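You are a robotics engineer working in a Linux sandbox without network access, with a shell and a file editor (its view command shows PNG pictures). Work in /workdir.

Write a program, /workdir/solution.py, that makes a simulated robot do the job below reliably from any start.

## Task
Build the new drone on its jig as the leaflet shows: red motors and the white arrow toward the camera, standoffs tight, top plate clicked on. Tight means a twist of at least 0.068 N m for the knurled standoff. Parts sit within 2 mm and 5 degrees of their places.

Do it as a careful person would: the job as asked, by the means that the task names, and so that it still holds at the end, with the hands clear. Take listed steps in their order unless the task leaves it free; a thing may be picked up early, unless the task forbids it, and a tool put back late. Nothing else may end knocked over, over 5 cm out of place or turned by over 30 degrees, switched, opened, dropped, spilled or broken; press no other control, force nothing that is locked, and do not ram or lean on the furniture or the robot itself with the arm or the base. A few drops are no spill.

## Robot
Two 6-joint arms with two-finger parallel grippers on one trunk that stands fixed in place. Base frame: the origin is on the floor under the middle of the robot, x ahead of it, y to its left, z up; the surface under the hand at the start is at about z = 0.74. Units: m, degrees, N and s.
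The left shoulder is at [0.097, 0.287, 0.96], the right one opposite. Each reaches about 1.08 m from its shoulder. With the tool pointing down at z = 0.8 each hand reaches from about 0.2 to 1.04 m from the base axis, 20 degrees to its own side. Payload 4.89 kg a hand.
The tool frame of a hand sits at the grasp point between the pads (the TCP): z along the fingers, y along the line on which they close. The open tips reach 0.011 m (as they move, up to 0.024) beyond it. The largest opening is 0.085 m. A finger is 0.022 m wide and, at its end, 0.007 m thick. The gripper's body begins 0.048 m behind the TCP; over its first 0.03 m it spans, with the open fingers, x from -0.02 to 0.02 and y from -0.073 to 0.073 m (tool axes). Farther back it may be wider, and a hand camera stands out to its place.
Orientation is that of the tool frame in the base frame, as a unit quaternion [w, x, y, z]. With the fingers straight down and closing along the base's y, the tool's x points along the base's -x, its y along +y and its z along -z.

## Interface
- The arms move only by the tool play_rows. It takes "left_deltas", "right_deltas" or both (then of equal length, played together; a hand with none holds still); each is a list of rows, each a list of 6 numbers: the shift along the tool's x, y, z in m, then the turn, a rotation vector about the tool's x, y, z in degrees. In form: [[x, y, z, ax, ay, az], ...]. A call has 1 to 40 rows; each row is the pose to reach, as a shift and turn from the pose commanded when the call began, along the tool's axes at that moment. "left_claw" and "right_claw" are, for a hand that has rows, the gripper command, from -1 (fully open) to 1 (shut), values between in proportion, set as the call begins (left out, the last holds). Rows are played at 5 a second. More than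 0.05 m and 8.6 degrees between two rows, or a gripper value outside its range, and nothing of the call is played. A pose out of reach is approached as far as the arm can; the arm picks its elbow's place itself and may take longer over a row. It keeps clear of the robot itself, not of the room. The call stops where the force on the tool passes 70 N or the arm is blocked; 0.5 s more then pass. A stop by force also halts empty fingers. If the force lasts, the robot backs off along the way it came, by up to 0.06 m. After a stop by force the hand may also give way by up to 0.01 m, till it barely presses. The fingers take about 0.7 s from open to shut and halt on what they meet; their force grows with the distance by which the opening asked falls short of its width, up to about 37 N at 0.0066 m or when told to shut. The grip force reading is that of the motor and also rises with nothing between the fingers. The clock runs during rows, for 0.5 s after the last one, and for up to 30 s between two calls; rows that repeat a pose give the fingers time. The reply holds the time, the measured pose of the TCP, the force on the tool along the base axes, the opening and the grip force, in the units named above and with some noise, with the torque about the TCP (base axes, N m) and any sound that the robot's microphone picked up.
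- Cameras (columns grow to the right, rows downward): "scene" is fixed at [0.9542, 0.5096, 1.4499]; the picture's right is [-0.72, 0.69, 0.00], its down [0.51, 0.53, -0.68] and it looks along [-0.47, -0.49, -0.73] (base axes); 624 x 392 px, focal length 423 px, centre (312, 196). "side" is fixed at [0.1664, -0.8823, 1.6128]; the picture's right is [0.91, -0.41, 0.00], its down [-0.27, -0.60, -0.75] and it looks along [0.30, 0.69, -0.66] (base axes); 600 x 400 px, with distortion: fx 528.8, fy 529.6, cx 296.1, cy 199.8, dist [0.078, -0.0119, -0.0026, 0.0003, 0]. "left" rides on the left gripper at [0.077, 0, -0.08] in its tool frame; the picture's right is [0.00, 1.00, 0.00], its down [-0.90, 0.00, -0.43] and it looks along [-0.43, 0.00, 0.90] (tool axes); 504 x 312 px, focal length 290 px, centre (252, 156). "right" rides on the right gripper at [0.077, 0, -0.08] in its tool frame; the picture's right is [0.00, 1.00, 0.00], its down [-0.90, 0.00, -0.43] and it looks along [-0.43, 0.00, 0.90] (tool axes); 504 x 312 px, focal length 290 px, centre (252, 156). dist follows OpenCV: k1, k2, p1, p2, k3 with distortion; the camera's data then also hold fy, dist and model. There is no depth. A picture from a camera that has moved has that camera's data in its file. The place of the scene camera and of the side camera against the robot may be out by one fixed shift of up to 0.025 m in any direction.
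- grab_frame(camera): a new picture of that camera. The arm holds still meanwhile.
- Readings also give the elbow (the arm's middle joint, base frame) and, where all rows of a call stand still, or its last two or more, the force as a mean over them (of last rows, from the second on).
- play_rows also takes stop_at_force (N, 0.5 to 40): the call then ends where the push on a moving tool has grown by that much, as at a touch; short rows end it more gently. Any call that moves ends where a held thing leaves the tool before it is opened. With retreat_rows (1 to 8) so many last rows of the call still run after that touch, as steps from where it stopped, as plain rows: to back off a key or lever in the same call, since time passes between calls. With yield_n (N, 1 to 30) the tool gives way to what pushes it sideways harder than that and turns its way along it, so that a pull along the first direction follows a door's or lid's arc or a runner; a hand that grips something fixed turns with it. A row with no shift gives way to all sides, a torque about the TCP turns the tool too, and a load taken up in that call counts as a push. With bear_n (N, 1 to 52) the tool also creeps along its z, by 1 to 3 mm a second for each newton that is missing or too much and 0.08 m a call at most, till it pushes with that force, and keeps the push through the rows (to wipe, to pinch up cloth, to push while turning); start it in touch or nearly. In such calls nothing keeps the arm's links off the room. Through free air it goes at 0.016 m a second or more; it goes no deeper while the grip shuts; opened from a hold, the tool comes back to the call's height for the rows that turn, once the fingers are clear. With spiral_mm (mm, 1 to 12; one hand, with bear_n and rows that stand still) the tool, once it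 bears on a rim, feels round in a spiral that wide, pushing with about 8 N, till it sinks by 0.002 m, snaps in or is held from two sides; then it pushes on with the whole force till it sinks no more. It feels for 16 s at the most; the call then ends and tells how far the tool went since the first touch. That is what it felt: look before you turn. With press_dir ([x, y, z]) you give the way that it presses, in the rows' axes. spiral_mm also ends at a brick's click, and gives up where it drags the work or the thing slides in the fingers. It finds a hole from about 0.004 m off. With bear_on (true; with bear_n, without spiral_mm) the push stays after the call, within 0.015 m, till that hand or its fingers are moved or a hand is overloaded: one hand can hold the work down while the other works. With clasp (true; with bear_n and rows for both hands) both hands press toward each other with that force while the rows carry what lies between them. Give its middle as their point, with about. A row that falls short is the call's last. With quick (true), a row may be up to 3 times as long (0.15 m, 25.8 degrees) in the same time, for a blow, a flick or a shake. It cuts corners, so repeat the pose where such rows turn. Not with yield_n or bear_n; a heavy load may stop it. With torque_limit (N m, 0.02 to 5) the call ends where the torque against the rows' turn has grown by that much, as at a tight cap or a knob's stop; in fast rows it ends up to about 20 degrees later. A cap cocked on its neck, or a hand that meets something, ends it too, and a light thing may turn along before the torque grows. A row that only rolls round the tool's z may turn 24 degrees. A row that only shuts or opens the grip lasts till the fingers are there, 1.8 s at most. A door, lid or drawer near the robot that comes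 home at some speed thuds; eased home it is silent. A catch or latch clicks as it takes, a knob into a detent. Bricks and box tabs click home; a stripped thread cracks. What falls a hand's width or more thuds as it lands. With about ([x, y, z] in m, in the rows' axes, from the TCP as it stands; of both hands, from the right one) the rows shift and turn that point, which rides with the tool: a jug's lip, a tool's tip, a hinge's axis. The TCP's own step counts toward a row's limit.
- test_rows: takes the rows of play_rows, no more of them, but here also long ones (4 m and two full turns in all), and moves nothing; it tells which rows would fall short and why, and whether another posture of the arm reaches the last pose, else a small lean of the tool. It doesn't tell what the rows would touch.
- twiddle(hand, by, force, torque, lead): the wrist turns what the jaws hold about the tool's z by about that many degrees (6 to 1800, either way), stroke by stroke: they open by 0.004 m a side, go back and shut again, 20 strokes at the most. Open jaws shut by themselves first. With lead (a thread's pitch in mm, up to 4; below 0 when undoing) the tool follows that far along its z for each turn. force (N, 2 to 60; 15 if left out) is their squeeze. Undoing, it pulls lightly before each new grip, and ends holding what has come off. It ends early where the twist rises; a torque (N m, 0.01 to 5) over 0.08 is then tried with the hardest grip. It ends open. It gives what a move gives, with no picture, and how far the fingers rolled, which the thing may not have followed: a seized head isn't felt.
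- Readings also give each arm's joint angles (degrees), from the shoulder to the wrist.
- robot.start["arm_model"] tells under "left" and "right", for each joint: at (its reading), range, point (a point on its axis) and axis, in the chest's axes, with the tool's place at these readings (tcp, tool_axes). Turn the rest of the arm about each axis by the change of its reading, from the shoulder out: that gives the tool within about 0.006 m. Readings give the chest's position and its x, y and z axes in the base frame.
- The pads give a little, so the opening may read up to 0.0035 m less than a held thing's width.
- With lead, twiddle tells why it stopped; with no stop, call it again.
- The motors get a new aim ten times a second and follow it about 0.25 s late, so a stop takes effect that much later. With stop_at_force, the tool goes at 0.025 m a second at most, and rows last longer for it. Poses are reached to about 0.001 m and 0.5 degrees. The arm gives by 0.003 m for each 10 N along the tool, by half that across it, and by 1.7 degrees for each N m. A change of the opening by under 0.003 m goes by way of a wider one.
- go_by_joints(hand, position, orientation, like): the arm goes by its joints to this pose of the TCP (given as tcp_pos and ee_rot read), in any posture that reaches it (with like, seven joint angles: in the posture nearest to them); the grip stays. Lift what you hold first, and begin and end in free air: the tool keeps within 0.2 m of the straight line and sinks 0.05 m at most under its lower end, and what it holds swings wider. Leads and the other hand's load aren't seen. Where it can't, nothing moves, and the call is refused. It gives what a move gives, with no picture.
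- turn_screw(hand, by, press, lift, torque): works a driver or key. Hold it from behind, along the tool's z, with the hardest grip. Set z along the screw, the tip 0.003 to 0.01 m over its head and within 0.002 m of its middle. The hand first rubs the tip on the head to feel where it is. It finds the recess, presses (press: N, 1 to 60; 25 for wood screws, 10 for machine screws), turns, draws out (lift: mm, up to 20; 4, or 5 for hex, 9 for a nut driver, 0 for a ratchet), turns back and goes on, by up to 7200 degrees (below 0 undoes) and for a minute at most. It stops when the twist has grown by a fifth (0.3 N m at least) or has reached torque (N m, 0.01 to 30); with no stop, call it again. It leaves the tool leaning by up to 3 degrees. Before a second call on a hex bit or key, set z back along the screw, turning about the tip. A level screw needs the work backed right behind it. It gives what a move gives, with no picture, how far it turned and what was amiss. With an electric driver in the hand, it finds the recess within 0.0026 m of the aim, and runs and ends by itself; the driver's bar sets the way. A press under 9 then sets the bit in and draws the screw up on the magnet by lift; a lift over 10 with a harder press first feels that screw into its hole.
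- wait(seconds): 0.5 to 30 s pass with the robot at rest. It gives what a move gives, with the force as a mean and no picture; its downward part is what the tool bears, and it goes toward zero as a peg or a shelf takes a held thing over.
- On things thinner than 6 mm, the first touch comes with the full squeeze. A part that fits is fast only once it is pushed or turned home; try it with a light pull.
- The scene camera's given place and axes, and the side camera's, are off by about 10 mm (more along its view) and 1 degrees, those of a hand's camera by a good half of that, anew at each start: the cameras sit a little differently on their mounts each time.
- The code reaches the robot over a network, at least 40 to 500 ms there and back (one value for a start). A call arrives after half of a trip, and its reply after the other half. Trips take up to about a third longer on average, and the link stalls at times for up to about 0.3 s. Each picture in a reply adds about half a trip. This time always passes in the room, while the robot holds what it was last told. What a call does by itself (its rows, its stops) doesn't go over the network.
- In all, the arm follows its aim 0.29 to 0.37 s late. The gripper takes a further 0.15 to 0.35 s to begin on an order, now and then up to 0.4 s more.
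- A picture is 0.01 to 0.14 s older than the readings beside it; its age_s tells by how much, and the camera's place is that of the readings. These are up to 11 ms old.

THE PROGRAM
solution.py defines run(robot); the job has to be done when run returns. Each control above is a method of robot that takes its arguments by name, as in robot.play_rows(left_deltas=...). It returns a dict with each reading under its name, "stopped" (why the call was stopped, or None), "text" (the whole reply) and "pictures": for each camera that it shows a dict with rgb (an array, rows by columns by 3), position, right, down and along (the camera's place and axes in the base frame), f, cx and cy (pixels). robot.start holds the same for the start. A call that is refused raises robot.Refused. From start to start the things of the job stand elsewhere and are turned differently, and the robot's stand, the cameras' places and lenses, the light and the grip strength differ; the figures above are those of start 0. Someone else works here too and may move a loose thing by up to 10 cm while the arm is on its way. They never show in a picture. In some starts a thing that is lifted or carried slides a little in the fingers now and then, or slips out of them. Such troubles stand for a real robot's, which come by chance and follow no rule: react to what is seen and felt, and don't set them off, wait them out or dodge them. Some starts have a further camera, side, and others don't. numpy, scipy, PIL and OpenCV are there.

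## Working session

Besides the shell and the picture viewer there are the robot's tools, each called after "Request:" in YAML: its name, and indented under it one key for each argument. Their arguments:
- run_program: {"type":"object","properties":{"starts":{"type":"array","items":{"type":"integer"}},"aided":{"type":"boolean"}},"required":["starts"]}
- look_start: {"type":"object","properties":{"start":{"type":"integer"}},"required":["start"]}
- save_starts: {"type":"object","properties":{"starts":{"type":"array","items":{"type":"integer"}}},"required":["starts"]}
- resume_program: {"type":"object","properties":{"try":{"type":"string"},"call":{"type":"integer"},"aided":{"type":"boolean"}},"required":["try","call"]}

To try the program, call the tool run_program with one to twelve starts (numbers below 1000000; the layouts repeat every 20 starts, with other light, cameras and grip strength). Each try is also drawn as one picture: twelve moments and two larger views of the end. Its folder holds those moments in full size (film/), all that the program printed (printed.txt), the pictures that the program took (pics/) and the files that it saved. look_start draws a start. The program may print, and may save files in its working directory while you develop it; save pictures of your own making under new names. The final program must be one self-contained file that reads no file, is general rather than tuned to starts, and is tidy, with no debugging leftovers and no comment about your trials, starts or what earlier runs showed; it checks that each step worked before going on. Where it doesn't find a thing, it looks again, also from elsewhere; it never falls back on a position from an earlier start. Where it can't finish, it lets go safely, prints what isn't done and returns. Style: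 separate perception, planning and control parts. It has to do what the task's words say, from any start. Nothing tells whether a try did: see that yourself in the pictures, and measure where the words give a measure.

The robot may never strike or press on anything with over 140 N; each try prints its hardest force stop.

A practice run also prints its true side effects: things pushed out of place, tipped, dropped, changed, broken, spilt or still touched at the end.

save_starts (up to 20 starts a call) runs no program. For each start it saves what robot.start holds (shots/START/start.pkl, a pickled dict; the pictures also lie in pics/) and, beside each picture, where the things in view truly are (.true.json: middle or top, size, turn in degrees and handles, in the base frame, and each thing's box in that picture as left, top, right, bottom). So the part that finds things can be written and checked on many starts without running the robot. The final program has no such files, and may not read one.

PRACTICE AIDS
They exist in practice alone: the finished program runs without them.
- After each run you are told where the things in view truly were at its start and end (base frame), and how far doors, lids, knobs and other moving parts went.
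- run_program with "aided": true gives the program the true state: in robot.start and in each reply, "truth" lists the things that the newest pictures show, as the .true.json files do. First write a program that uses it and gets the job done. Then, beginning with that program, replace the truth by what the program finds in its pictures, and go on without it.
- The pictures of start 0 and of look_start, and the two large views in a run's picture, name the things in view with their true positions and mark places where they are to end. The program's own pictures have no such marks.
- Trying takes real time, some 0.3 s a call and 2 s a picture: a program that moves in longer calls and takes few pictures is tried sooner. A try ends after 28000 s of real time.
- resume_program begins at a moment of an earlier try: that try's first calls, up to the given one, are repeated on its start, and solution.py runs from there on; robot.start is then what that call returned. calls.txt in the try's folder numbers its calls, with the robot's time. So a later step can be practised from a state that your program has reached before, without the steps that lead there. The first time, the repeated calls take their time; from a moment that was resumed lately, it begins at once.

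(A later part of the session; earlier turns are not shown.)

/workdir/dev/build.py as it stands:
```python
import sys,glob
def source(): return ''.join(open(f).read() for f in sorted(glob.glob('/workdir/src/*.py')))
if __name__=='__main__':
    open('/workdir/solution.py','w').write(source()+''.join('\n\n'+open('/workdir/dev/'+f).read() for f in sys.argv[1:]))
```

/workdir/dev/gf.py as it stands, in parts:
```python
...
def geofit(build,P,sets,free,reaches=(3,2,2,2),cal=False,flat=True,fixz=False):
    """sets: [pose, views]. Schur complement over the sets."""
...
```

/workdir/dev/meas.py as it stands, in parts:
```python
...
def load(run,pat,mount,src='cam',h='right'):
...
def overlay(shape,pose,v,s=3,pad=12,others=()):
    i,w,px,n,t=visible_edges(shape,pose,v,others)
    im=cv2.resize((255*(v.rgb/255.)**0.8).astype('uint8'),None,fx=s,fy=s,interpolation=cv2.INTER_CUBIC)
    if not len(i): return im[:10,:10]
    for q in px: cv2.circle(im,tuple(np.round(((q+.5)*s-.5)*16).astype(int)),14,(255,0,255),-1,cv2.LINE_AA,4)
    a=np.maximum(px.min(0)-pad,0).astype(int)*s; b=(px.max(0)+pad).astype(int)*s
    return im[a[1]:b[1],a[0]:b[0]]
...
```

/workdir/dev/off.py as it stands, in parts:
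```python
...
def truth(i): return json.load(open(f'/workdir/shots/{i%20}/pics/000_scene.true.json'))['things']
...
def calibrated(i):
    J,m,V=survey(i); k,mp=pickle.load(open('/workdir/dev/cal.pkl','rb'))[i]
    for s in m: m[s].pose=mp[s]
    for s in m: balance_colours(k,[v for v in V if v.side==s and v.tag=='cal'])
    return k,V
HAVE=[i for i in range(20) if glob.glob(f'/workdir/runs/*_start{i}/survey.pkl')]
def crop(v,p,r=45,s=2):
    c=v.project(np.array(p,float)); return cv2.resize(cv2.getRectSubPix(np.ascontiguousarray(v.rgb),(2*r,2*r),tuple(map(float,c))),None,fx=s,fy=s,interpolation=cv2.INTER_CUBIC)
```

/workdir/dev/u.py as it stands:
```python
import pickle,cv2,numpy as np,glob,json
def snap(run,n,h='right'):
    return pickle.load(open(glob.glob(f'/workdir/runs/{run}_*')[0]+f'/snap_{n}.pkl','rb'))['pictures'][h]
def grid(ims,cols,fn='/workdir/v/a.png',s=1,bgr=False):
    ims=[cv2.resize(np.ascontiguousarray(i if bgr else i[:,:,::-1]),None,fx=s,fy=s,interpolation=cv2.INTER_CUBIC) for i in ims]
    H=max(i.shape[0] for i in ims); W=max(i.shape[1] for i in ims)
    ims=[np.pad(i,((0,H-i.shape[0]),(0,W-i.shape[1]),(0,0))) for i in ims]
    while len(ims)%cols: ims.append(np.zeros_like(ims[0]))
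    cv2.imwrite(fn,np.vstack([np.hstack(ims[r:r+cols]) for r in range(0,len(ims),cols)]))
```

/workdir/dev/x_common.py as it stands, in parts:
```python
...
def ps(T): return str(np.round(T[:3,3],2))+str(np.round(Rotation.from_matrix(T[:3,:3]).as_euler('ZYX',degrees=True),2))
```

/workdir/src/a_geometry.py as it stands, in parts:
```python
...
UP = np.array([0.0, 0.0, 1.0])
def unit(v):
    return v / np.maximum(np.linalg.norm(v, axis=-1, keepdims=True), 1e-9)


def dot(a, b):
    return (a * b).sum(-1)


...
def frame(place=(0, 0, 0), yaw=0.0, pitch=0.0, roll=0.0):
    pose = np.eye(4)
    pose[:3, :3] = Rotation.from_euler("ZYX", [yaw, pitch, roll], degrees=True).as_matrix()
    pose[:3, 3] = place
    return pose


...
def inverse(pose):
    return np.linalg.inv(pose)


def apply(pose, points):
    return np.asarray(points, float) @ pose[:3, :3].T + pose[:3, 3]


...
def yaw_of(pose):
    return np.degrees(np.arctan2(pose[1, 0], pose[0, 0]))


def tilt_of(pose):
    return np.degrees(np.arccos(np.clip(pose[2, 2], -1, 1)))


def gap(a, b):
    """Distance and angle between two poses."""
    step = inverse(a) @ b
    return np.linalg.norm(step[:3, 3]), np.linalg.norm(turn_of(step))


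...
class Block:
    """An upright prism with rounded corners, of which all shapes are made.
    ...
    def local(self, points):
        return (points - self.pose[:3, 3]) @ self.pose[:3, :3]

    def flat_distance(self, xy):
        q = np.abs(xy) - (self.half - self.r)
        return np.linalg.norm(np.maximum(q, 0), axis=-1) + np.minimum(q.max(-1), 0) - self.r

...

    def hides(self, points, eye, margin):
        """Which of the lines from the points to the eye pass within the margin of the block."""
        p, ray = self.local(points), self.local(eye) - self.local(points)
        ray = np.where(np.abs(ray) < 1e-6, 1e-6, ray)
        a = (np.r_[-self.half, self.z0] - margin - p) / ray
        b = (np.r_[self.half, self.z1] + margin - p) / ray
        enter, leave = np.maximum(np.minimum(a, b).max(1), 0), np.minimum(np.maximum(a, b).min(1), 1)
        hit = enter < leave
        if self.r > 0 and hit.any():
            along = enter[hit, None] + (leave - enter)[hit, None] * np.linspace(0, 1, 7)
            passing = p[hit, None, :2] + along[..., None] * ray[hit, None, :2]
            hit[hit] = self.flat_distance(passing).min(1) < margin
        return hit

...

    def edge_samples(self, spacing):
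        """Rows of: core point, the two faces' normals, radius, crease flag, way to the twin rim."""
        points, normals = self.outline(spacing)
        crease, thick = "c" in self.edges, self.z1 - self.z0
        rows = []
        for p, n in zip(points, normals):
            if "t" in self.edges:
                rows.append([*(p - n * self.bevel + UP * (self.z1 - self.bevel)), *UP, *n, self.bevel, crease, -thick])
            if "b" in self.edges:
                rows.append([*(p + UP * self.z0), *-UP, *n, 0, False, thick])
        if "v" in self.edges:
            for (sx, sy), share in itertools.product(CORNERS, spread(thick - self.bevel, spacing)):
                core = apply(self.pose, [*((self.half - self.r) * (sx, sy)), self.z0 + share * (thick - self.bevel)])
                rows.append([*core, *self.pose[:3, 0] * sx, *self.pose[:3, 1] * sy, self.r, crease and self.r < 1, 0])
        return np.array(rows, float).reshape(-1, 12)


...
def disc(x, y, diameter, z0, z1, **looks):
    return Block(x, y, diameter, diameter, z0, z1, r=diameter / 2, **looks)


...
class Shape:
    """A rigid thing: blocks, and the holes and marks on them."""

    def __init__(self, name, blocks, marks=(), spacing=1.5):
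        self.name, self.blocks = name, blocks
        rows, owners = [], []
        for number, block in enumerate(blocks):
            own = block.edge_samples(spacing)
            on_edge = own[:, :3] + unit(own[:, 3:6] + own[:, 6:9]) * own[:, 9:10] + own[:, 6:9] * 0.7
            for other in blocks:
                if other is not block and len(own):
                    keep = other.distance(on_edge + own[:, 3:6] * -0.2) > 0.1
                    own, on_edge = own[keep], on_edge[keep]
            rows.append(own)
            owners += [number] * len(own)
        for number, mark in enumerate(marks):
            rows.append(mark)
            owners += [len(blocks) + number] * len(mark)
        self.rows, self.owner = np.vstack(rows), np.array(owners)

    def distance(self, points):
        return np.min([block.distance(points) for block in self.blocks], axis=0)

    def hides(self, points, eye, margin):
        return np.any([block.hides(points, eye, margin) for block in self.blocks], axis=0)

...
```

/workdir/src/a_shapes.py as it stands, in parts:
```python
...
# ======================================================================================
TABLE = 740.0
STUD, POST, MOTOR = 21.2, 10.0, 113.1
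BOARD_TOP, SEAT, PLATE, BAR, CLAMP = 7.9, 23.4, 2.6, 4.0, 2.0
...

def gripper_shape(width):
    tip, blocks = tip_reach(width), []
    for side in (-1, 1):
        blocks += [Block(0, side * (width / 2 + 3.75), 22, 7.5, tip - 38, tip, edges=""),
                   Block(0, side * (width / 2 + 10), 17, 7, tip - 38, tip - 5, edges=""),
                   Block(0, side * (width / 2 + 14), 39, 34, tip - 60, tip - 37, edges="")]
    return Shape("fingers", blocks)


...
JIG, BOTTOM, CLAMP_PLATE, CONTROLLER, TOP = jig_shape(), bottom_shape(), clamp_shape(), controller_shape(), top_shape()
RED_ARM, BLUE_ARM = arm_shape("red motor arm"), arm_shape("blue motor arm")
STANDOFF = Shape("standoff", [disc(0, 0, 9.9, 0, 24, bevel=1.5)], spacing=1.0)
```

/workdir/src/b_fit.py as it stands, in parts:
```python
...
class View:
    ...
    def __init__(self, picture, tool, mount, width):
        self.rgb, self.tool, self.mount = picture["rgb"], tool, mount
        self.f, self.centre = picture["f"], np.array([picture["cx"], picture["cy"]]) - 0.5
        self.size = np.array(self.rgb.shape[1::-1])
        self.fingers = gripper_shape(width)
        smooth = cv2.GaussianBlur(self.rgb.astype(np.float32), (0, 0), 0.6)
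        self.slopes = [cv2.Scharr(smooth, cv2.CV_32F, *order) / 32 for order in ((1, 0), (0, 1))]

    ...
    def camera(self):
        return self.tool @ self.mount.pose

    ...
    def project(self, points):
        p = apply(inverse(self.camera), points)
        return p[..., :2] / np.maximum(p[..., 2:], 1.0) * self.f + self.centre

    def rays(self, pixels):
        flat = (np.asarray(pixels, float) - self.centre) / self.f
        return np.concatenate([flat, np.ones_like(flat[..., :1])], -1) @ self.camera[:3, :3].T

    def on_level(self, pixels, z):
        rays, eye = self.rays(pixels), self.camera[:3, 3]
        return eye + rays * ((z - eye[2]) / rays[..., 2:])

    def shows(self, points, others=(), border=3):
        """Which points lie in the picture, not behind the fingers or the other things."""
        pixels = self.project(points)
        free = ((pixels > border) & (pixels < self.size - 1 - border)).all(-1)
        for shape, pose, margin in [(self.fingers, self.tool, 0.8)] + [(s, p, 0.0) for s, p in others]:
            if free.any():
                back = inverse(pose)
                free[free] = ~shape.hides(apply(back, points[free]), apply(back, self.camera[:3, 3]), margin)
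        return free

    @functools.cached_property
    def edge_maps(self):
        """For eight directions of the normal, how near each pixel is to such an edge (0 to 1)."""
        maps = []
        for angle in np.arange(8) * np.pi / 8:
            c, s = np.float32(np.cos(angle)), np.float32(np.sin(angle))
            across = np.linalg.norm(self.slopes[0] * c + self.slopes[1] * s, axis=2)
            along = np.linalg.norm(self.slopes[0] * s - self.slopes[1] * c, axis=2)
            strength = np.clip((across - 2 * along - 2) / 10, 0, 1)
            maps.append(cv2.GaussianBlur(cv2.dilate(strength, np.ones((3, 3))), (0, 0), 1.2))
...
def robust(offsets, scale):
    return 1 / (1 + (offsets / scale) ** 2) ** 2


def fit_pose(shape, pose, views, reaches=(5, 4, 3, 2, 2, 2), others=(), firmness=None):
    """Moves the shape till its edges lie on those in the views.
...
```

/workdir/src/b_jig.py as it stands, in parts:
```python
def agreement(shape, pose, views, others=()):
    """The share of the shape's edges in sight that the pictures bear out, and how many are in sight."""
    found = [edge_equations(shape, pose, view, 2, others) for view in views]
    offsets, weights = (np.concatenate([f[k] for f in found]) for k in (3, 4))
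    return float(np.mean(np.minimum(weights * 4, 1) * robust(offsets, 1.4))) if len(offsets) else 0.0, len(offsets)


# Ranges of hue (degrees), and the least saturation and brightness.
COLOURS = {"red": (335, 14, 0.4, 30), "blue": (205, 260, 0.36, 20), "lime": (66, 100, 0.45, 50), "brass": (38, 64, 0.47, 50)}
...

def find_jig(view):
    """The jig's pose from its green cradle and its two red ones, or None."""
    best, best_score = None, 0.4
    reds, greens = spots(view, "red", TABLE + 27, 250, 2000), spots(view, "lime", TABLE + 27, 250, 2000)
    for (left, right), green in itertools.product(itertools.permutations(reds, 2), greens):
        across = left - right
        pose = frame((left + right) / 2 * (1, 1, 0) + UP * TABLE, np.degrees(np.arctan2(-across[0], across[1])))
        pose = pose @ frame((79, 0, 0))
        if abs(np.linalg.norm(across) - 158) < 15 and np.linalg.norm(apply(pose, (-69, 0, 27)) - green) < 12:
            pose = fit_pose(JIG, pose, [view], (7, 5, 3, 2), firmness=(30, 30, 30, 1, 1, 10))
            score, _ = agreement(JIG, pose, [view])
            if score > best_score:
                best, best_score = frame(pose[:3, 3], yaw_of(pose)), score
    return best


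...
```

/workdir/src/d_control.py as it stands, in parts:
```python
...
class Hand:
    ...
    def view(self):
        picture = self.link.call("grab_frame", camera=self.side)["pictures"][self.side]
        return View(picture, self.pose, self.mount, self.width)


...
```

View /workdir/v/a.png

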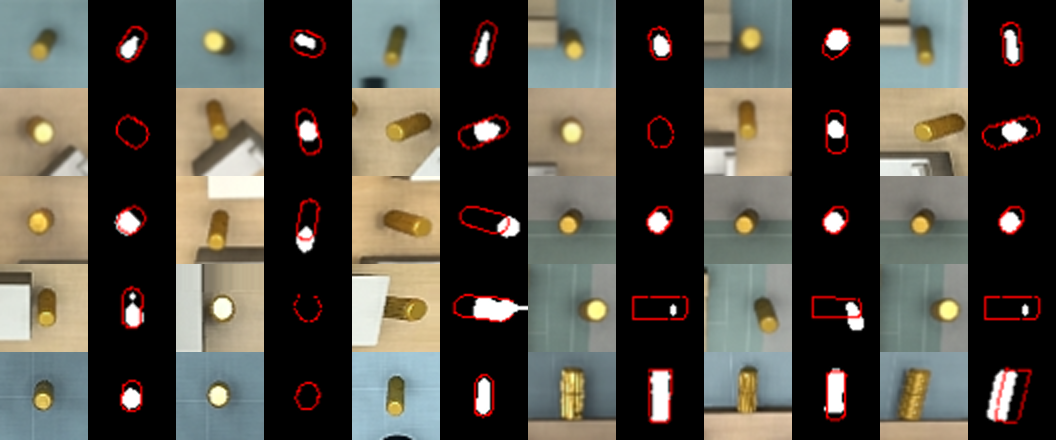

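```bash
cd /workdir/dev; cat > t5.py <<'EOF'
from off import *
xs,ys=np.arange(-260,260,.5),np.arange(-330,440,.5); G=np.stack([*np.meshgrid(xs,ys,indexing='ij'),np.zeros((len(xs),len(ys)))+3],-1)
M=[]
for i in HAVE[:11]:
    J,V=calibrated(i); V=[v for v in V if v.tag=='survey']; W=apply(J,G); best=np.full(G.shape[:2],1e9); im=np.zeros(G.shape,'uint8')
    for v in V:
        px=v.project(W).astype('float32'); d=np.linalg.norm((W-v.camera[:3,3])[...,:2],axis=-1)
        ok=(px>2).all(-1)&(px[...,0]<500)&((px[...,1]<195)|((abs(px[...,0]-252)<85)&(px[...,1]<308)))&(d<best)
        im[ok]=cv2.remap(np.clip(v.balanced,0,255).astype('uint8'),px,None,cv2.INTER_LINEAR)[ok]; best[ok]=d[ok]
    M.append(im)
m=np.ascontiguousarray(np.median(M,0).astype('uint8'))
for x in range(-250,260,50): cv2.putText(m,str(x),(2,int((x+260)*2)+4),0,.4,(255,0,0)); cv2.line(m,(35,int((x+260)*2)),(50,int((x+260)*2)),(255,0,0))
for y in range(-300,440,50): cv2.putText(m,str(y),(int((y+330)*2)-12,12),0,.4,(255,0,0)); cv2.line(m,(int((y+330)*2),15),(int((y+330)*2),30),(255,0,0))
grid([m],1)
EOF
python3 t5.py
```

```text
(no output)
```

View /workdir/v/a.png

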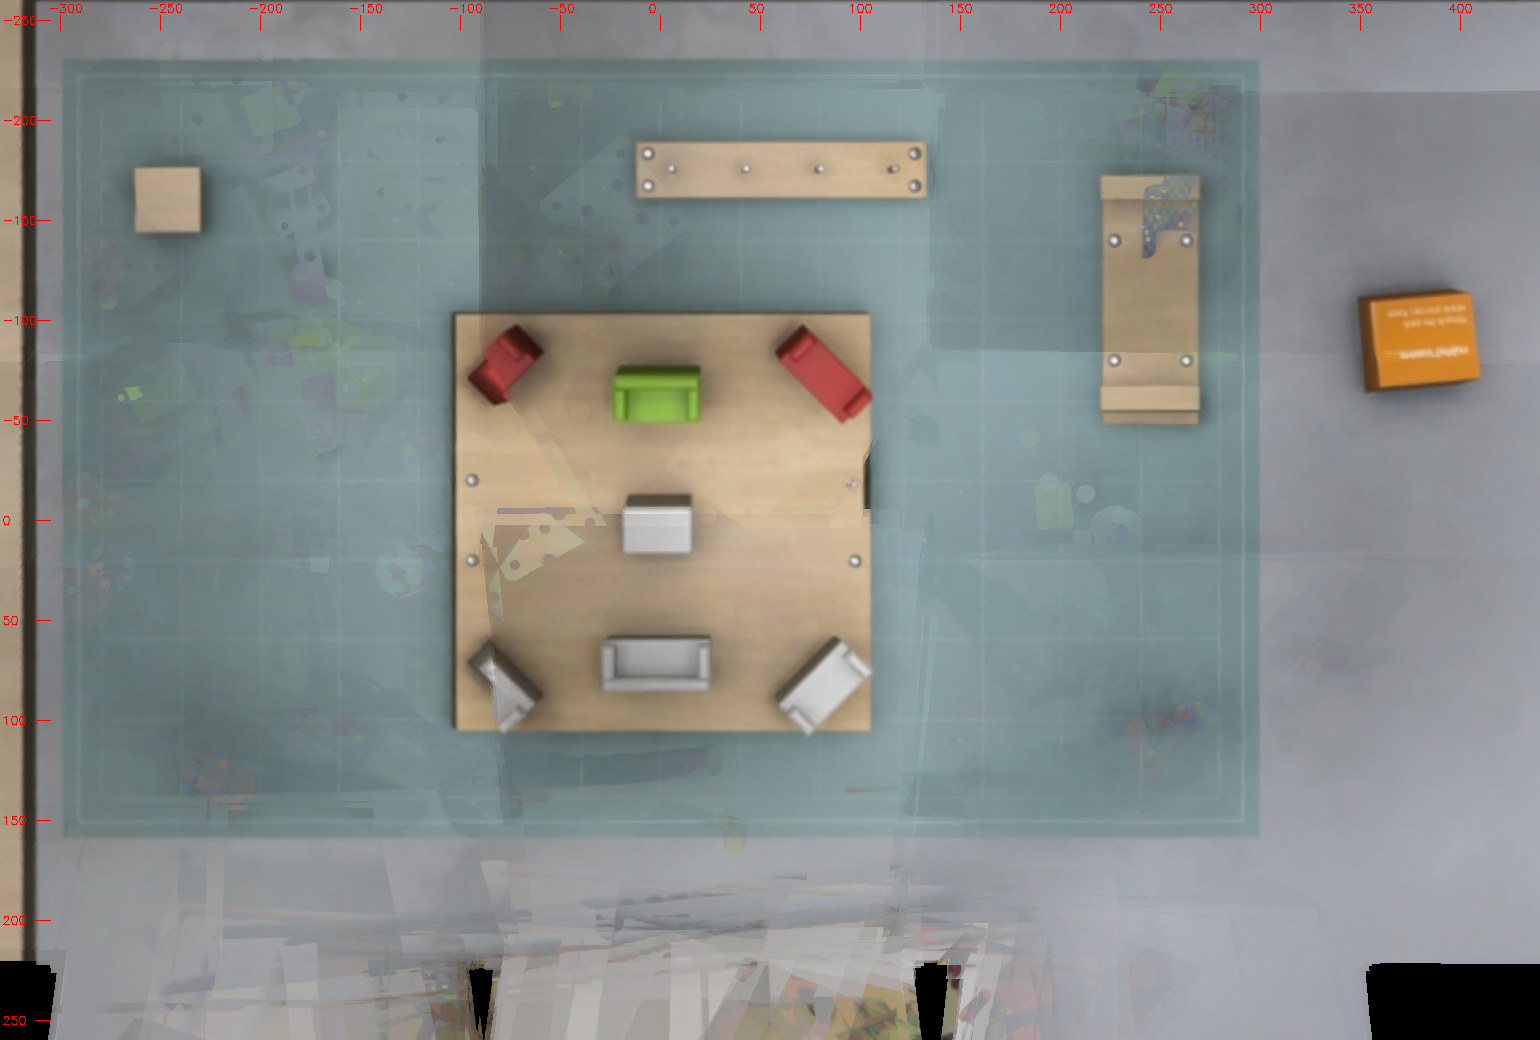

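```bash
cd /workdir/dev; cat > t7.py <<'EOF'
from gf import *
def fx(p):
    B=[Block(-175,60,p['rw'],p['rl'],0,p['rh'],edges='tbvc')]+[disc(-175,60+k*p['pp'],3.5,p['rh'],p['ph'],edges='tv',bevel=.5) for k in (-1.5,-.5,.5,1.5)]
    B+=[Block(-110,245,p['sl'],p['sw'],0,p['sh'],edges='tbvc')]+[Block(-110+k*p['bx'],245,p['bl'],p['sw'],p['sh'],p['bh'],edges='tvc') for k in(-1,1)]
    B+=[Block(-160,-245,p['k'],p['k'],0,p['kh'],edges='tbvc')]
    return Shape('fx',B,spacing=2)
P=dict(rw=28,rl=142,rh=6,pp=36,ph=14,sl=122,sw=48,sh=3,bx=51,bl=11,bh=13,k=32,kh=10)
sets=[]
for i in (2,3,6,7,11,13):
    J,V=calibrated(i); sets.append([J,[v for v in V]])
P=geofit(fx,P,sets,list(P),reaches=(5,4,4,3,3,2,2),fixz=True)
sh=fx(P); J,V=sets[1]
print(ps(J))
ims=[]
for p in ((-175,60,5),(-110,245,5),(-160,-245,5)):
    W=[v for v in V if v.shows(apply(J,[p]),border=30)[0]]
    for v in (W*3)[:4]:
        o=overlay([(sh,J)],v,2,crop=False); c=(v.project(apply(J,p))*2); ims.append(cv2.getRectSubPix(o,(360,280),tuple(map(float,c))))
grid(ims,4)
EOF
python3 t7.py
```

```text
rw=27.43(0.02) rl=143.48(0.06) rh=5.40(0.03) pp=36.01(0.03) ph=14.07(0.08) sl=123.89(0.07) sw=47.61(0.05) sh=2.86(0.06) bx=50.28(0.04) bl=11.55(0.07) bh=11.55(0.07) k=31.35(0.06) kh=11.79(0.08)
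[645.67   0.07 740.06][0.01 0.   0.  ]
```

View /workdir/v/a.png

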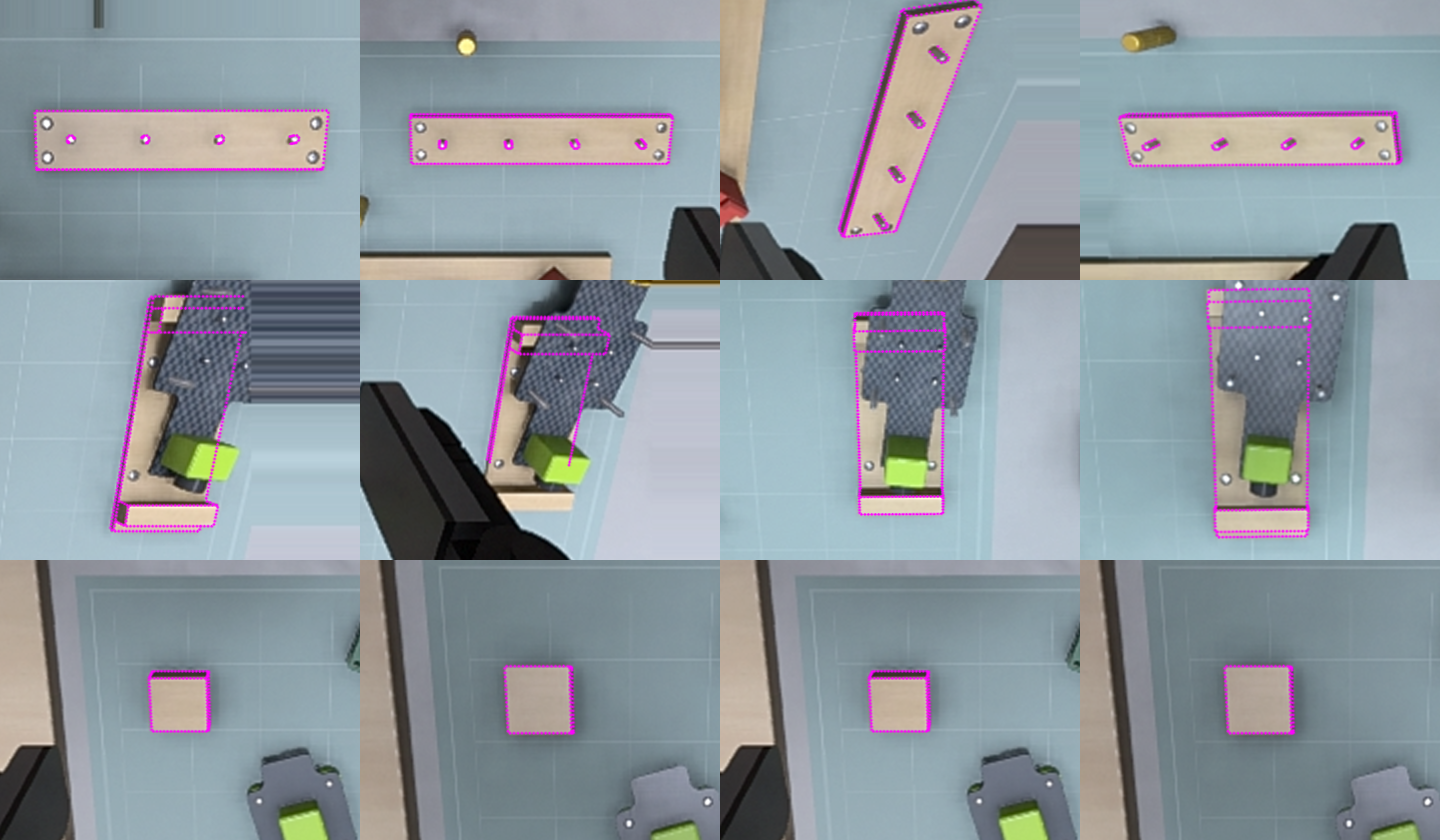

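```bash
cd /workdir; python3 - <<'EOF'
s=open('/workdir/src/a_shapes.py').read()
s+='''CAMERA_BOX = Shape("camera box", [Block(0, 0, 47.6, 47.6, 0, 20, edges="tbvc")], spacing=3)

# The holders that belong to the jig, in its frame.
HOLDERS = [Shape("rack", [Block(-175, 60, 27.5, 143.5, 0, 5.7, edges="tbvc")]
                 + [disc(-175, y, 3.5, 5.7, 14, edges="tv") for y in (6, 42, 78, 114)], spacing=3),
           Shape("stand", [Block(-110, 245, 123.8, 47.6, 0, 3, edges="tbvc")]
                 + [Block(x, 245, 11.6, 47.6, 3, 11.8, edges="tvc") for x in (-160, -60)], spacing=3),
           Shape("block", [Block(-160, -245, 31.4, 31.4, 0, 11.8, edges="tbvc")], spacing=3)]
'''
open('/workdir/src/a_shapes.py','w').write(s)

s=open('/workdir/src/a_geometry.py').read()
s=s.replace('''    def hides(self, points, eye, margin):
        return np.any([block.hides(points, eye, margin) for block in self.blocks], axis=0)
''','''    def hides(self, points, eye, margin):
        hidden = self.bounds.hides(points, eye, margin)
        if hidden.any():
            hidden[hidden] = np.any([block.hides(points[hidden], eye, margin) for block in self.blocks], axis=0)
        return hidden
''')
s=s.replace('''        self.rows, self.owner = np.vstack(rows), np.array(owners)
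''','''        self.rows, self.owner = np.vstack(rows), np.array(owners)
        self.skin = np.vstack([block.skin(4) for block in blocks])
        low, high = self.skin.min(0), self.skin.max(0)
        self.middle, self.radius = (low + high) / 2, np.linalg.norm(high - low) / 2
        self.bounds = Block(*self.middle[:2], *(high - low)[:2] + 1, low[2], high[2])
''')
s=s.replace('''    def edge_samples(self''','''    def skin(self, spacing):
        """Points all over the surface."""
        xs, ys, zs = (np.linspace(low, high, int((high - low) / spacing) + 2)
                      for low, high in zip([*-self.half, self.z0], [*self.half, self.z1]))
        grid = np.array(list(itertools.product(xs, ys)))
        core = np.clip(grid, self.r - self.half, self.half - self.r)
        rim = (self.flat_distance(grid) > -1e-6)[:, None]
        grid = np.where(rim & (self.r > 0), core + unit(grid - core) * self.r, grid)
        layers = [np.c_[layer, np.full(len(layer), z)] for z in zs for layer in [grid if z in (zs[0], zs[-1]) else grid[rim[:, 0]]]]
        return apply(self.pose, np.vstack(layers))

    def edge_samples(self''')
s+='''

class Thing:
    """A shape at a pose in the base frame."""

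    def __init__(self, shape, pose):
        self.shape, self.pose = shape, pose

    @property
    def middle(self):
        return apply(self.pose, self.shape.middle)

    def distance(self, points):
        return self.shape.distance(apply(inverse(self.pose), points))


def support_height(point, things, table):
    """The height of the level surface under a point."""
    tops = [thing.pose[2, 3] + block.z1 for thing in things for block in thing.shape.blocks
            if block.flat_distance(block.local(apply(inverse(thing.pose), point))[:2]) < 0]
    return max(tops, default=table)
'''
open('/workdir/src/a_geometry.py','w').write(s)

s=open('/workdir/src/b_fit.py').read()
s=s.replace("[(s, p, 0.0) for s, p in others]","[(t.shape, t.pose, 0.0) for t in others]")
s=s.replace("        self.fingers = gripper_shape(width)\n","        self.fingers, self.masks = finger_shape(round(width)), {}\n")
open('/workdir/src/b_fit.py','w').write(s)
s=open('/workdir/src/a_shapes.py').read()
s=s.replace("def gripper_shape(width):","@functools.cache\ndef finger_shape(width):")
open('/workdir/src/a_shapes.py','w').write(s)

s=open('/workdir/src/b_jig.py').read()
a=s.index('# Ranges of hue'); b=s.index('def find_jig')
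s=s[:a]+'''# For each colour: ranges of hue (degrees), each with the least saturation and brightness.
COLOURS = {"red": [(335, 14, 0.4, 30)], "blue": [(205, 260, 0.36, 20)], "lime": [(66, 100, 0.45, 50)],
           "brass": [(39, 68, 0.42, 50), (33, 39, 0.58, 60)], "orange": [(18, 38, 0.68, 60)]}


def round_kernel(size):
    return cv2.getStructuringElement(cv2.MORPH_ELLIPSE, (int(size) | 1,) * 2)


def colour_mask(view, colour):
    """The pixels of a colour. The purple spacers are joined into one patch; white is white on green."""
    picture, per_mm = view.balanced, view.f / (view.camera[2, 3] - TABLE)
    hsv = cv2.cvtColor(picture, cv2.COLOR_RGB2HSV)
    red, green, blue = cv2.split(picture)
    if colour == "purple":
        purple = np.minimum(red + 12, blue) - green
        dots = (purple - cv2.GaussianBlur(np.maximum(purple, 0), (0, 0), 4 * per_mm) > 6) & (purple > 9)
        dots &= green < cv2.GaussianBlur(green, (0, 0), 4 * per_mm) - 10
        return cv2.dilate(dots.astype(np.uint8), round_kernel(24 * per_mm))
    if colour == "white":
        least = picture.min(2)
        bright = cv2.morphologyEx(least, cv2.MORPH_TOPHAT, round_kernel(15 * per_mm)) > 0.3 * least
        return (bright & (hsv[..., 1] < 0.2) & (cv2.GaussianBlur(green - red, (0, 0), 7 * per_mm) > 5)).astype(np.uint8)
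    mask = np.any([((hsv[..., 0] - low) % 360 < (high - low) % 360) & (hsv[..., 1:] > least).all(-1)
                   for low, high, *least in COLOURS[colour]], axis=0).astype(np.uint8)
    if colour != "brass":
        mask = cv2.morphologyEx(mask, cv2.MORPH_CLOSE, round_kernel(7 * per_mm))
    mask = cv2.drawContours(mask, cv2.findContours(mask, cv2.RETR_EXTERNAL, cv2.CHAIN_APPROX_SIMPLE)[0], -1, 1, -1)
    return cv2.morphologyEx(mask, cv2.MORPH_OPEN, round_kernel(3 * per_mm))


def spots(view, colour, z, least, most):
    """The middles of the patches of a colour, taken to lie at height z, with an area (mm2) in the given range."""
    _, _, stats, middles = cv2.connectedComponentsWithStats(colour_mask(view, colour))
    points = view.on_level(middles[1:], z)
    depths = apply(inverse(view.camera), points)[:, 2]
    areas = stats[1:, cv2.CC_STAT_AREA] * (depths / view.f) ** 2
    return points[(depths > 0) & (areas > least) & (areas < most)]


'''+s[b:]
s+='''

def find_holders(jig, views):
    """Those of the jig's holders that the pictures show beside it."""
    return [Thing(shape, jig) for shape in HOLDERS if agreement(shape, jig, views)[0] > 0.2]


def find_slopes(views, table):
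    """Leaflets and other tall printed things, as boards fitted to features seen in two pictures."""
    sift, matcher, points = cv2.SIFT_create(contrastThreshold=0.02), cv2.BFMatcher(), [np.zeros((0, 3))]
    features = [(view, *sift.detectAndCompute(cv2.cvtColor(view.rgb, cv2.COLOR_RGB2GRAY), None)) for view in views]
    for (one, keys_one, looks_one), (two, keys_two, looks_two) in itertools.combinations(features, 2):
        start, base = one.camera[:3, 3], (two.camera - one.camera)[:3, 3]
        if min(len(keys_one), len(keys_two)) < 2 or not 50 < np.linalg.norm(base) < 280:
            continue
        pairs = [m for m, n in matcher.knnMatch(looks_one, looks_two, k=2) if m.distance < 0.75 * n.distance]
        a = unit(one.rays(np.reshape([keys_one[m.queryIdx].pt for m in pairs], (-1, 2))))
        b = unit(two.rays(np.reshape([keys_two[m.trainIdx].pt for m in pairs], (-1, 2))))
        normal = np.cross(a, b)
        depth = dot(np.cross(base, b), normal) / np.maximum(dot(normal, normal), 1e-9)
        sound = (np.abs(unit(normal) @ base) < 1.5) & (dot(normal, normal) > 0.02) & (depth > 100)
        points.append((start + a * depth[:, None])[sound])
    points = np.vstack(points)
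    points = points[(points[:, 2] > table + 25) & (points[:, 2] < table + 260)]
    boards, chance = [], np.random.default_rng(0)
    while len(points) >= 12:
        trios = points[chance.integers(len(points), size=(1500, 3))]
        normals = unit(np.cross(trios[:, 1] - trios[:, 0], trios[:, 2] - trios[:, 0]))
        near = (np.abs(normals @ points.T - dot(normals, trios[:, 0])[:, None]) < 2.5)
        near &= ((np.abs(normals[:, 2]) > 0.25) & (np.abs(normals[:, 2]) < 0.75))[:, None]
        inside = near[near.sum(1).argmax()]
        if inside.sum() < 12:
            break
        boards.append(board_through(points[inside], table))
        points = points[boards[-1].distance(points) > 12]
    return boards


def board_through(points, table):
    """A leaning board that stands on the table and reaches well beyond the points on its face."""
    middle = points.mean(0)
    normal = np.linalg.svd(points - middle, full_matrices=False)[2][2]
    normal = normal * np.sign(normal[2])
    along = unit(np.cross(UP, normal))
    rise = np.cross(normal, along)
    pose = frame(middle - rise * (middle[2] - table) / rise[2])
    pose[:3, :3] = np.c_[along, rise, normal]
    low, high = np.percentile((points - middle) @ along, (1, 99))
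    width = max(high - low + 120, 2 * LEAFLET_WIDTH - (high - low))
    return Thing(Shape("leaflet", [Block((low + high) / 2, 150, width, 300, -40, 0, edges="")], skin_spacing=25), pose)
'''
open('/workdir/src/b_jig.py','w').write(s)
s=open('/workdir/src/a_geometry.py').read()
s=s.replace("marks=(), spacing=1.5):","marks=(), spacing=1.5, skin_spacing=4):").replace("block.skin(4)","block.skin(skin_spacing)")
open('/workdir/src/a_geometry.py','w').write(s)
s=open('/workdir/src/a_shapes.py').read()
s=s.replace("TABLE = 740.0\n","TABLE, LEAFLET_WIDTH = 740.0, 420.0\n")
open('/workdir/src/a_shapes.py','w').write(s)
EOF
cat > dev/t5.py <<'EOF'
from off import *
for i in HAVE:
    J,V=calibrated(i); V=[v for v in V if v.tag in('survey','first')]; t0=time.time()
    B=find_slopes(V,J[2,3])
    print(i,'%.1f'%(time.time()-t0),[h.shape.name for h in find_holders(J,V)],[(np.round(apply(inverse(J)@b.pose,b.shape.middle*(1,0,0))).tolist(),round(yaw_of(b.pose)),round(tilt_of(b.pose)),round(b.shape.bounds.half[0]*2)) for b in B])
EOF
cd dev; python3 t5.py
```

```text
0 0.6 ['rack', 'stand', 'block'] [([178.0, 125.0, 0.0], -94, 60, 572)]
1 0.5 ['rack', 'stand', 'block'] [([204.0, 26.0, 0.0], -84, 60, 676)]
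2 0.4 ['rack', 'stand', 'block'] [([218.0, -59.0, 0.0], -75, 61, 630)]
3 0.5 ['rack', 'stand', 'block'] [([128.0, -69.0, 0.0], -88, 60, 579)]
4 0.6 ['rack', 'stand', 'block'] [([185.0, 17.0, 0.0], -84, 60, 614)]
5 0.4 ['rack', 'stand', 'block'] []
6 0.5 ['rack', 'stand', 'block'] []
7 0.6 ['rack', 'stand', 'block'] [([199.0, -27.0, 0.0], -93, 60, 605)]
8 0.6 ['rack', 'stand', 'block'] [([194.0, 4.0, 0.0], -89, 60, 601)]
9 0.5 ['rack', 'stand', 'block'] []
11 0.5 ['rack', 'stand', 'block'] []
12 0.6 ['rack', 'stand', 'block'] [([180.0, -57.0, 0.0], -91, 59, 602)]
13 0.6 ['rack', 'stand', 'block'] [([203.0, -75.0, 0.0], -89, 58, 570)]
15 0.5 ['rack', 'stand', 'block'] []
```

```bash
cd /workdir; cat > src/b_parts.py <<'EOF'


class Kind:
    """How a sort of thing is told: a coloured patch on it, and the turn after which it looks the same."""

    def __init__(self, shape, count, colour, anchor, areas, period):
        self.shape, self.count, self.colour, self.areas, self.period = shape, count, colour, areas, period
        self.anchor = np.array(anchor, float)

    def turns(self, leaning):
        leans = [(p, r) for p in range(-24, 25, 8) for r in range(-24, 25, 8) if 0 < np.hypot(p, r) < 28] if leaning else [(0, 0)]
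        return Rotation.from_euler("ZYX", [(yaw, *lean) for yaw in range(0, self.period, 4) for lean in leans], degrees=True).as_matrix()


KINDS = {kind.shape: kind for kind in (
    Kind(CAMERA_BOX, 0, "orange", (0, 0, 17), (1500, 5000), 90),
    Kind(TOP, 1, "lime", (0, 0, 20), (300, 1500), 180),
    Kind(BOTTOM, 1, "lime", (-56.5, 0, 19), (200, 1300), 360),
    Kind(RED_ARM, 2, "red", (MOTOR, 0, 18), (250, 1500), 360),
    Kind(BLUE_ARM, 2, "blue", (MOTOR, 0, 18), (250, 1500), 360),
    Kind(CLAMP_PLATE, 1, "purple", (0, 0, 3), (1200, 4000), 90),
    Kind(CONTROLLER, 1, "white", (-0.5, 0, 10.6), (85, 260), 360),
    Kind(STANDOFF, 4, "brass", (0, 0, 12), (35, 450), 360))}


def anchors(kind, views, table):
    """Where the kind's coloured patches are, best first, by crossing the lines of sight of several views."""
    height = table + kind.anchor[2]
    sights = [(view, point, unit(point - view.camera[:3, 3])) for view in views
              for point in spots(view, kind.colour, height, *kind.areas)]
    found = []
    for view, point, ray in sights:
        options = point + np.arange(-7, 40, 1.5)[:, None] * ray / ray[2]
        support = -0.004 * np.abs(options[:, 2] - height)
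        for other in views:
            misses = [np.linalg.norm(np.cross(options - p, r), axis=1) for v, p, r in sights if v is other and v is not view]
            if misses:
                support += robust(np.min(misses, axis=0), 5)
        found.append((support.max(), options[support.argmax()]))
    kept = []
    for _, point in sorted(found, key=lambda entry: -entry[0]):
        if all(np.linalg.norm(point - other) > 7 for other in kept):
            kept.append(point)
    return kept


def best_views(point, views, count=3):
    """The views that show the point nearest and most centrally."""
    def rank(view):
        return np.linalg.norm(point - view.camera[:3, 3]) * (1 + np.abs(view.project(point) - view.centre).max() / 400)
    return sorted((view for view in views if view.shows(point[None], border=8)[0]), key=rank)[:count]


def likely_poses(kind, turns, anchor, views, table):
    """The best two of the poses that put the kind's patch at the anchor, by a quick look at the top edges."""
    places = anchor - turns @ kind.anchor
    rims = kind.shape.rows[kind.shape.rows[:, 5] > 0.5]
    rims = rims[::max(1, len(rims) // 90)]
    points = (rims[:, :3] + rims[:, 6:9] * rims[:, 9:10]) @ turns.transpose(0, 2, 1) + places[:, None]
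    tangents = np.cross(UP, rims[:, 6:9]) @ turns.transpose(0, 2, 1)
    total, seen = np.zeros(len(turns)), np.zeros(len(turns))
    for view in views:
        pixels = view.project(points)
        along = view.project(points + tangents) - pixels
        sector = np.round(np.arctan2(-along[..., 0], along[..., 1]) * 8 / np.pi).astype(int) % 8
        inside = ((pixels > 0) & (pixels < view.size - 1)).all(-1)
        column, row = np.moveaxis(np.round(np.where(inside[..., None], pixels, 0)).astype(int), -1, 0)
        total += (view.edge_maps[sector, row, column] * inside).sum(1) / 255
        seen += inside.sum(1)
    scores = total / (seen + 20) - 0.02 * np.maximum(table - 3 - points[..., 2].min(1), 0)
    poses = []
    for index in np.argsort(-scores)[:60]:
        pose = frame(places[index])
        pose[:3, :3] = turns[index]
        if scores[index] > 0.3 and len(poses) < 2 and all(gap(pose, other)[1] > 13 for other in poses):
            poses.append(pose)
    return poses


def first_guesses(kind, anchor, views, table, fixed):
    """Poses worth trying for a patch: level ones first, then leaning or lying ones."""
    if kind.shape is STANDOFF:
        ground = np.r_[anchor[:2], support_height(anchor, fixed, table)]
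        yield frame(ground)
        lying = [frame(ground + UP * 5, yaw, 90) @ frame(-kind.anchor) for yaw in range(0, 180, 15)]
        yield max(lying, key=lambda pose: agreement(STANDOFF, pose, views)[0])
    else:
        for leaning in (False, True):
            yield from likely_poses(kind, kind.turns(leaning), anchor, views, table)


def refine(shape, pose, views, reaches, others=()):
    """fit_pose for a part at rest. A standoff is too small to show a lean."""
    if shape is STANDOFF:
        return fit_pose(shape, pose, views, reaches, others, (9, 9, 0.1, 0.01, 0.01, 15 if tilt_of(pose) > 45 else 0.01))
    return fit_pose(shape, pose, views, reaches, others, (9, 9, 4, 5, 5, 9))


def thing_at(kind, anchor, views, table, fixed):
    """The thing of this kind that best explains an anchor, or None."""
    views, best = best_views(anchor, views), None
    for pose in first_guesses(kind, anchor, views, table, fixed) if views else ():
        thing = Thing(kind.shape, refine(kind.shape, pose, views, (5, 3, 2, 2), fixed))
        thing.score, count = agreement(kind.shape, thing.pose, views, fixed)
        resting = -4 < apply(thing.pose, kind.shape.skin)[:, 2].min() - table < 28
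        if count > 25 and resting and np.linalg.norm(apply(thing.pose, kind.anchor) - anchor) < 14:
            best = thing if thing.score > (best.score if best else 0.45) else best
        if best and best.score > 0.76:
            break
    return best


def find_things(kinds, views, table, fixed, known):
    """Things of these kinds other than the fixed and the known ones, the clearest first."""
    def unclaimed(point, things):
        return all(thing.distance(point) > 3 for thing in things)

    found, kept = [], []
    for kind in kinds:
        for anchor in anchors(kind, views, table):
            solid = [thing for thing in fixed if kind.shape is not STANDOFF or thing.shape.name == "leaflet"]
            if all(thing.distance(anchor) > 1 for thing in solid) and unclaimed(anchor, known + [t for t in found if t.score > 0.6]):
                found += filter(None, [thing_at(kind, anchor, views, table, fixed)])
    for thing in sorted(found, key=lambda t: -t.score + 0.3 * (t.shape is STANDOFF)):
        if unclaimed(apply(thing.pose, KINDS[thing.shape].anchor), kept):
            kept.append(thing)
    return kept
EOF
cat > dev/t6.py <<'EOF'
from off import *
CEN={'bottom plate':((0,0,12),90),'red motor arm':((68,0,20),0),'blue motor arm':((68,0,20),0),'clamp plate':((0,0,7.5),0),'flight controller':((0,0,5.5),90),'top plate':((0,0,11.5),90),'standoff':((0,0,12),0),'camera box':((0,0,10),0)}
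for i in map(int,sys.argv[1:]) if sys.argv[1:] else HAVE:
    J,V=calibrated(i); V=[v for v in V if v.tag=='survey']; t0=time.time()
    fixed=[Thing(JIG,J)]+find_holders(J,V)+find_slopes(V,J[2,3])
    F=find_things(KINDS.values(),V,J[2,3],fixed,[]); T=truth(i); line=[]; used=set()
    for t in F:
        p=t.pose; name=t.shape.name; c,dy=CEN[name]; c=apply(p,c)
        d,j=min([(np.linalg.norm(np.array(t['centre'])*1000-c),j) for j,t in enumerate(T) if name in t['name']]+[(999,0)])
        per=KINDS[t.shape].period; e=(yaw_of(p)-T[j]['yaw']-dy+per/2)%per-per/2
        if t.shape is STANDOFF: e=0
        ok=d<3 and abs(e)<3 and abs(tilt_of(p)-T[j]['tilt'])<3
        if ok: used.add(j)
        line.append('%s%.2f'%(name[:3],t.score)+('' if ok else '!(d%.0f,y%.0f,t%.0f/%d)'%(d,e,tilt_of(p),T[j]['tilt'])))
    print(i,'%.0fs'%(time.time()-t0),' '.join(line),'MISSING',[t['name'] for j,t in enumerate(T) if j not in used and any(n in t['name'] for n in CEN)],flush=True)
    pickle.dump([(t.score,t.shape.name,t.pose) for t in F],open(f'/tmp/found{i}.pkl','wb'))
EOF
cd dev; export OMP_NUM_THREADS=1; python3 t6.py 0 1 2 3 4 5 6 > /tmp/a & python3 t6.py 7 8 9 11 12 13 15 > /tmp/b; wait; cat /tmp/a /tmp/b
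```

```text
0 8s cam0.94 fli0.82 cla0.81 blu0.81 red0.79 red0.79 blu0.78 bot0.73 top0.72 sta0.92 sta0.80 sta0.76 sta0.71 MISSING []
1 7s cam0.92 blu0.88 cla0.83 red0.82 red0.81 fli0.75 blu0.75 top0.73 bot0.72 sta0.87 sta0.81!(d152,y0,t0/0) sta0.77 sta0.76 MISSING []
2 8s cam0.90 fli0.85 cla0.85 red0.84 red0.83 top0.78 blu0.77 blu0.71 sta0.93 sta0.91 sta0.74 sta0.48 MISSING ['bottom plate']
3 8s cam0.92 blu0.84 fli0.83 cla0.82 blu0.79 red0.78 red0.76 top0.75 bot0.65 sta0.91 sta0.84 sta0.83 sta0.81 MISSING []
4 9s cam0.92 blu0.85 blu0.84 fli0.84 red0.83 cla0.81 red0.76 bot0.74 top0.74 sta0.85 sta0.80 sta0.75 sta0.70 sta0.50!(d125,y0,t90/0) MISSING []
5 9s cam0.91 fli0.88 red0.85 blu0.82 red0.82 blu0.81 cla0.79 top0.76 bot0.70 sta0.92 sta0.87 sta0.82 sta0.82 sta0.59!(d141,y0,t90/0) MISSING []
6 8s cam0.92 fli0.83 blu0.82 blu0.81 red0.80 red0.78 cla0.77 top0.76 bot0.67 sta0.87 sta0.87 sta0.84 sta0.79 MISSING []
7 8s cam0.93 blu0.81 cla0.80 red0.76 fli0.76 blu0.75 top0.73 red0.73 bot0.72 sta0.88 sta0.81 sta0.80 sta0.74 MISSING []
8 9s cam0.88 red0.86 cla0.82 blu0.82 fli0.81 red0.79 blu0.79 top0.72 bot0.69 sta0.90 sta0.89 sta0.78 sta0.77 MISSING []
9 9s cam0.94 fli0.83 blu0.81 red0.81 cla0.80 red0.78 blu0.76 top0.74 bot0.71 sta0.88 sta0.84 fli0.51!(d146,y-131,t9/0) sta0.77 sta0.75 MISSING []
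11 9s cam0.92 cla0.88 fli0.85 blu0.83 blu0.80 red0.79 red0.76 top0.73 bot0.62!(d4,y-1,t2/6) sta0.85 sta0.80!(d81,y0,t90/0) sta0.79 sta0.79 sta0.78 MISSING ['bottom plate']
12 8s cam0.94 red0.86 fli0.86 blu0.84 red0.83 cla0.83 blu0.77 bot0.74 top0.74 sta0.93 sta0.85 sta0.84 sta0.60 sta0.48!(d89,y0,t90/0) MISSING []
13 9s cam0.89 red0.81 cla0.79 fli0.76 blu0.75 blu0.74 red0.74 bot0.68 top0.65 sta0.88 sta0.81 sta0.80 sta0.74 sta0.53!(d182,y0,t90/0) MISSING []
15 10s cam0.89 fli0.87 red0.82 cla0.79 red0.76 blu0.76 blu0.75 top0.72 bot0.70 sta0.94 sta0.91 sta0.90 sta0.85 MISSING []
```

```bash
cd /workdir/dev; cat > t5.py <<'EOF'
from off import *
ims=[]
for i in (11,5,13,2):
    J,V=calibrated(i); V=[v for v in V if v.tag=='survey']
    F=[(s,p) for s,n,p in pickle.load(open(f'/tmp/found{i}.pkl','rb')) if n=='standoff' and tilt_of(p)>45]
    for s,P in F:
        p=apply(P,(0,0,12))
        for v in (best_views(p,V)*3)[:2]: ims.append(crop(v,p,50,2))
    if i in (2,11):
        k=KINDS[BOTTOM]; fixed=[Thing(JIG,J)]+find_holders(J,V)
        t=[t for t in truth(i) if 'bottom' in t['name']][0]; c=np.array(t['centre'])*1000; print(t)
        for a in anchors(k,V,740):
            if np.linalg.norm(a-c)<70:
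                W=best_views(a,V); print(a,len(W))
                for pose in first_guesses(k,a,W,740,fixed):
                    q=refine(BOTTOM,pose,W,(5,3,2,2),fixed); q2=refine(BOTTOM,q,W,(5,3,2,2),fixed); print(ps(pose),ps(q),agreement(BOTTOM,q,W,fixed),ps(q2),agreement(BOTTOM,q2,W,fixed),apply(q,BOTTOM.skin)[:,2].min())
        for v in W[:2]: ims.append(crop(v,c,100,1))
grid(ims,6)
EOF
python3 t5.py | tr -s ' '
```

```text
{'name': 'bottom plate', 'centre': [0.54, -0.036, 0.758], 'size': [0.056, 0.145, 0.024], 'yaw': -86.0, 'tilt': 6, 'foot_top_z': [0.739, 0.777], 'box': [237, 224, 314, 252]}
[485.44092573 -39.40429353 758. ] 3
[541.8 -35.46 739. ][4. 0. 0.] [541.47 -35.59 741.97][ 2.94 -1.4 1.76] (0.6194807060598638, 1014) [541.42 -34.81 745.42][ 3.28 -3.69 4.49] (0.7091264746191569, 1224) 739.8432020926202
[538.53 -20.08 739. ][20. 0. 0.] [539.22 -19.44 740.44][19.35 -1.68 1.47] (0.34720989632268034, 1072) [539.09 -19.09 741.06][19.28 -2.03 2.67] (0.3539178499155976, 1080) 738.0265388148266
[541.94 -36.76 739.18][0. 0. 8.] [541.16 -36.31 740.94][ 1.68 -0. 4.64] (0.5566007048762114, 990) [541.41 -35.56 742.79][ 2.71 -1.86 3.45] (0.6221088099364795, 1062) 738.6675508740539
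[541.99 -38.1 739.18][ 4. 0. -8.] [541.65 -36.3 739.26][ 2.73 -1.03 -0.04] (0.5649460961395073, 1005) [541.41 -35.61 742.24][ 2.81 -1.53 2.55] (0.615687107340275, 1014) 737.9535261053954
{'name': 'bottom plate', 'centre': [0.524, 0.185, 0.764], 'size': [0.056, 0.145, 0.024], 'yaw': -116.0, 'tilt': 10, 'foot_top_z': [0.739, 0.79], 'box': [184, 88, 254, 111]}
[475.44332135 210.31354237 752. ] 2
[527.06 187.33 733. ][-24. 0. 0.] [527.05 185.81 738.08][-26.13 -1.87 0.34] (0.4171221383024774, 755) [527.35 185.99 738.95][-26.46 -2.51 4.21] (0.42648835011000324, 853) 735.6615933049954
[531.81 206.37 733. ][-4. 0. 0.] [533.23 204.41 734.82][-5.24 -2.17 -3.6 ] (0.29948977839286683, 597) [532.81 202.2 737.2 ][-7.4 -4.38 -3.12] (0.2984099932939178, 739) 731.3347233250487
[528.4 185.15 741.23][-28. -8. 8.] [528.14 185.71 742.17][-26.78 -5.03 6.41] (0.46776314344716075, 844) [527.96 185.85 741.98][-26.72 -4.69 6.62] (0.46902143373151106, 844) 734.5132919539486
[527.87 184.08 741.23][-24. -8. -8.] [528.37 183.4 742.8 ][-24.5 -8.56 -7.16] (0.39449059298759537, 829) [528.57 183.3 743.01][-24.58 -9.16 -7.74] (0.4015174857745319, 827) 730.6091624694916
```

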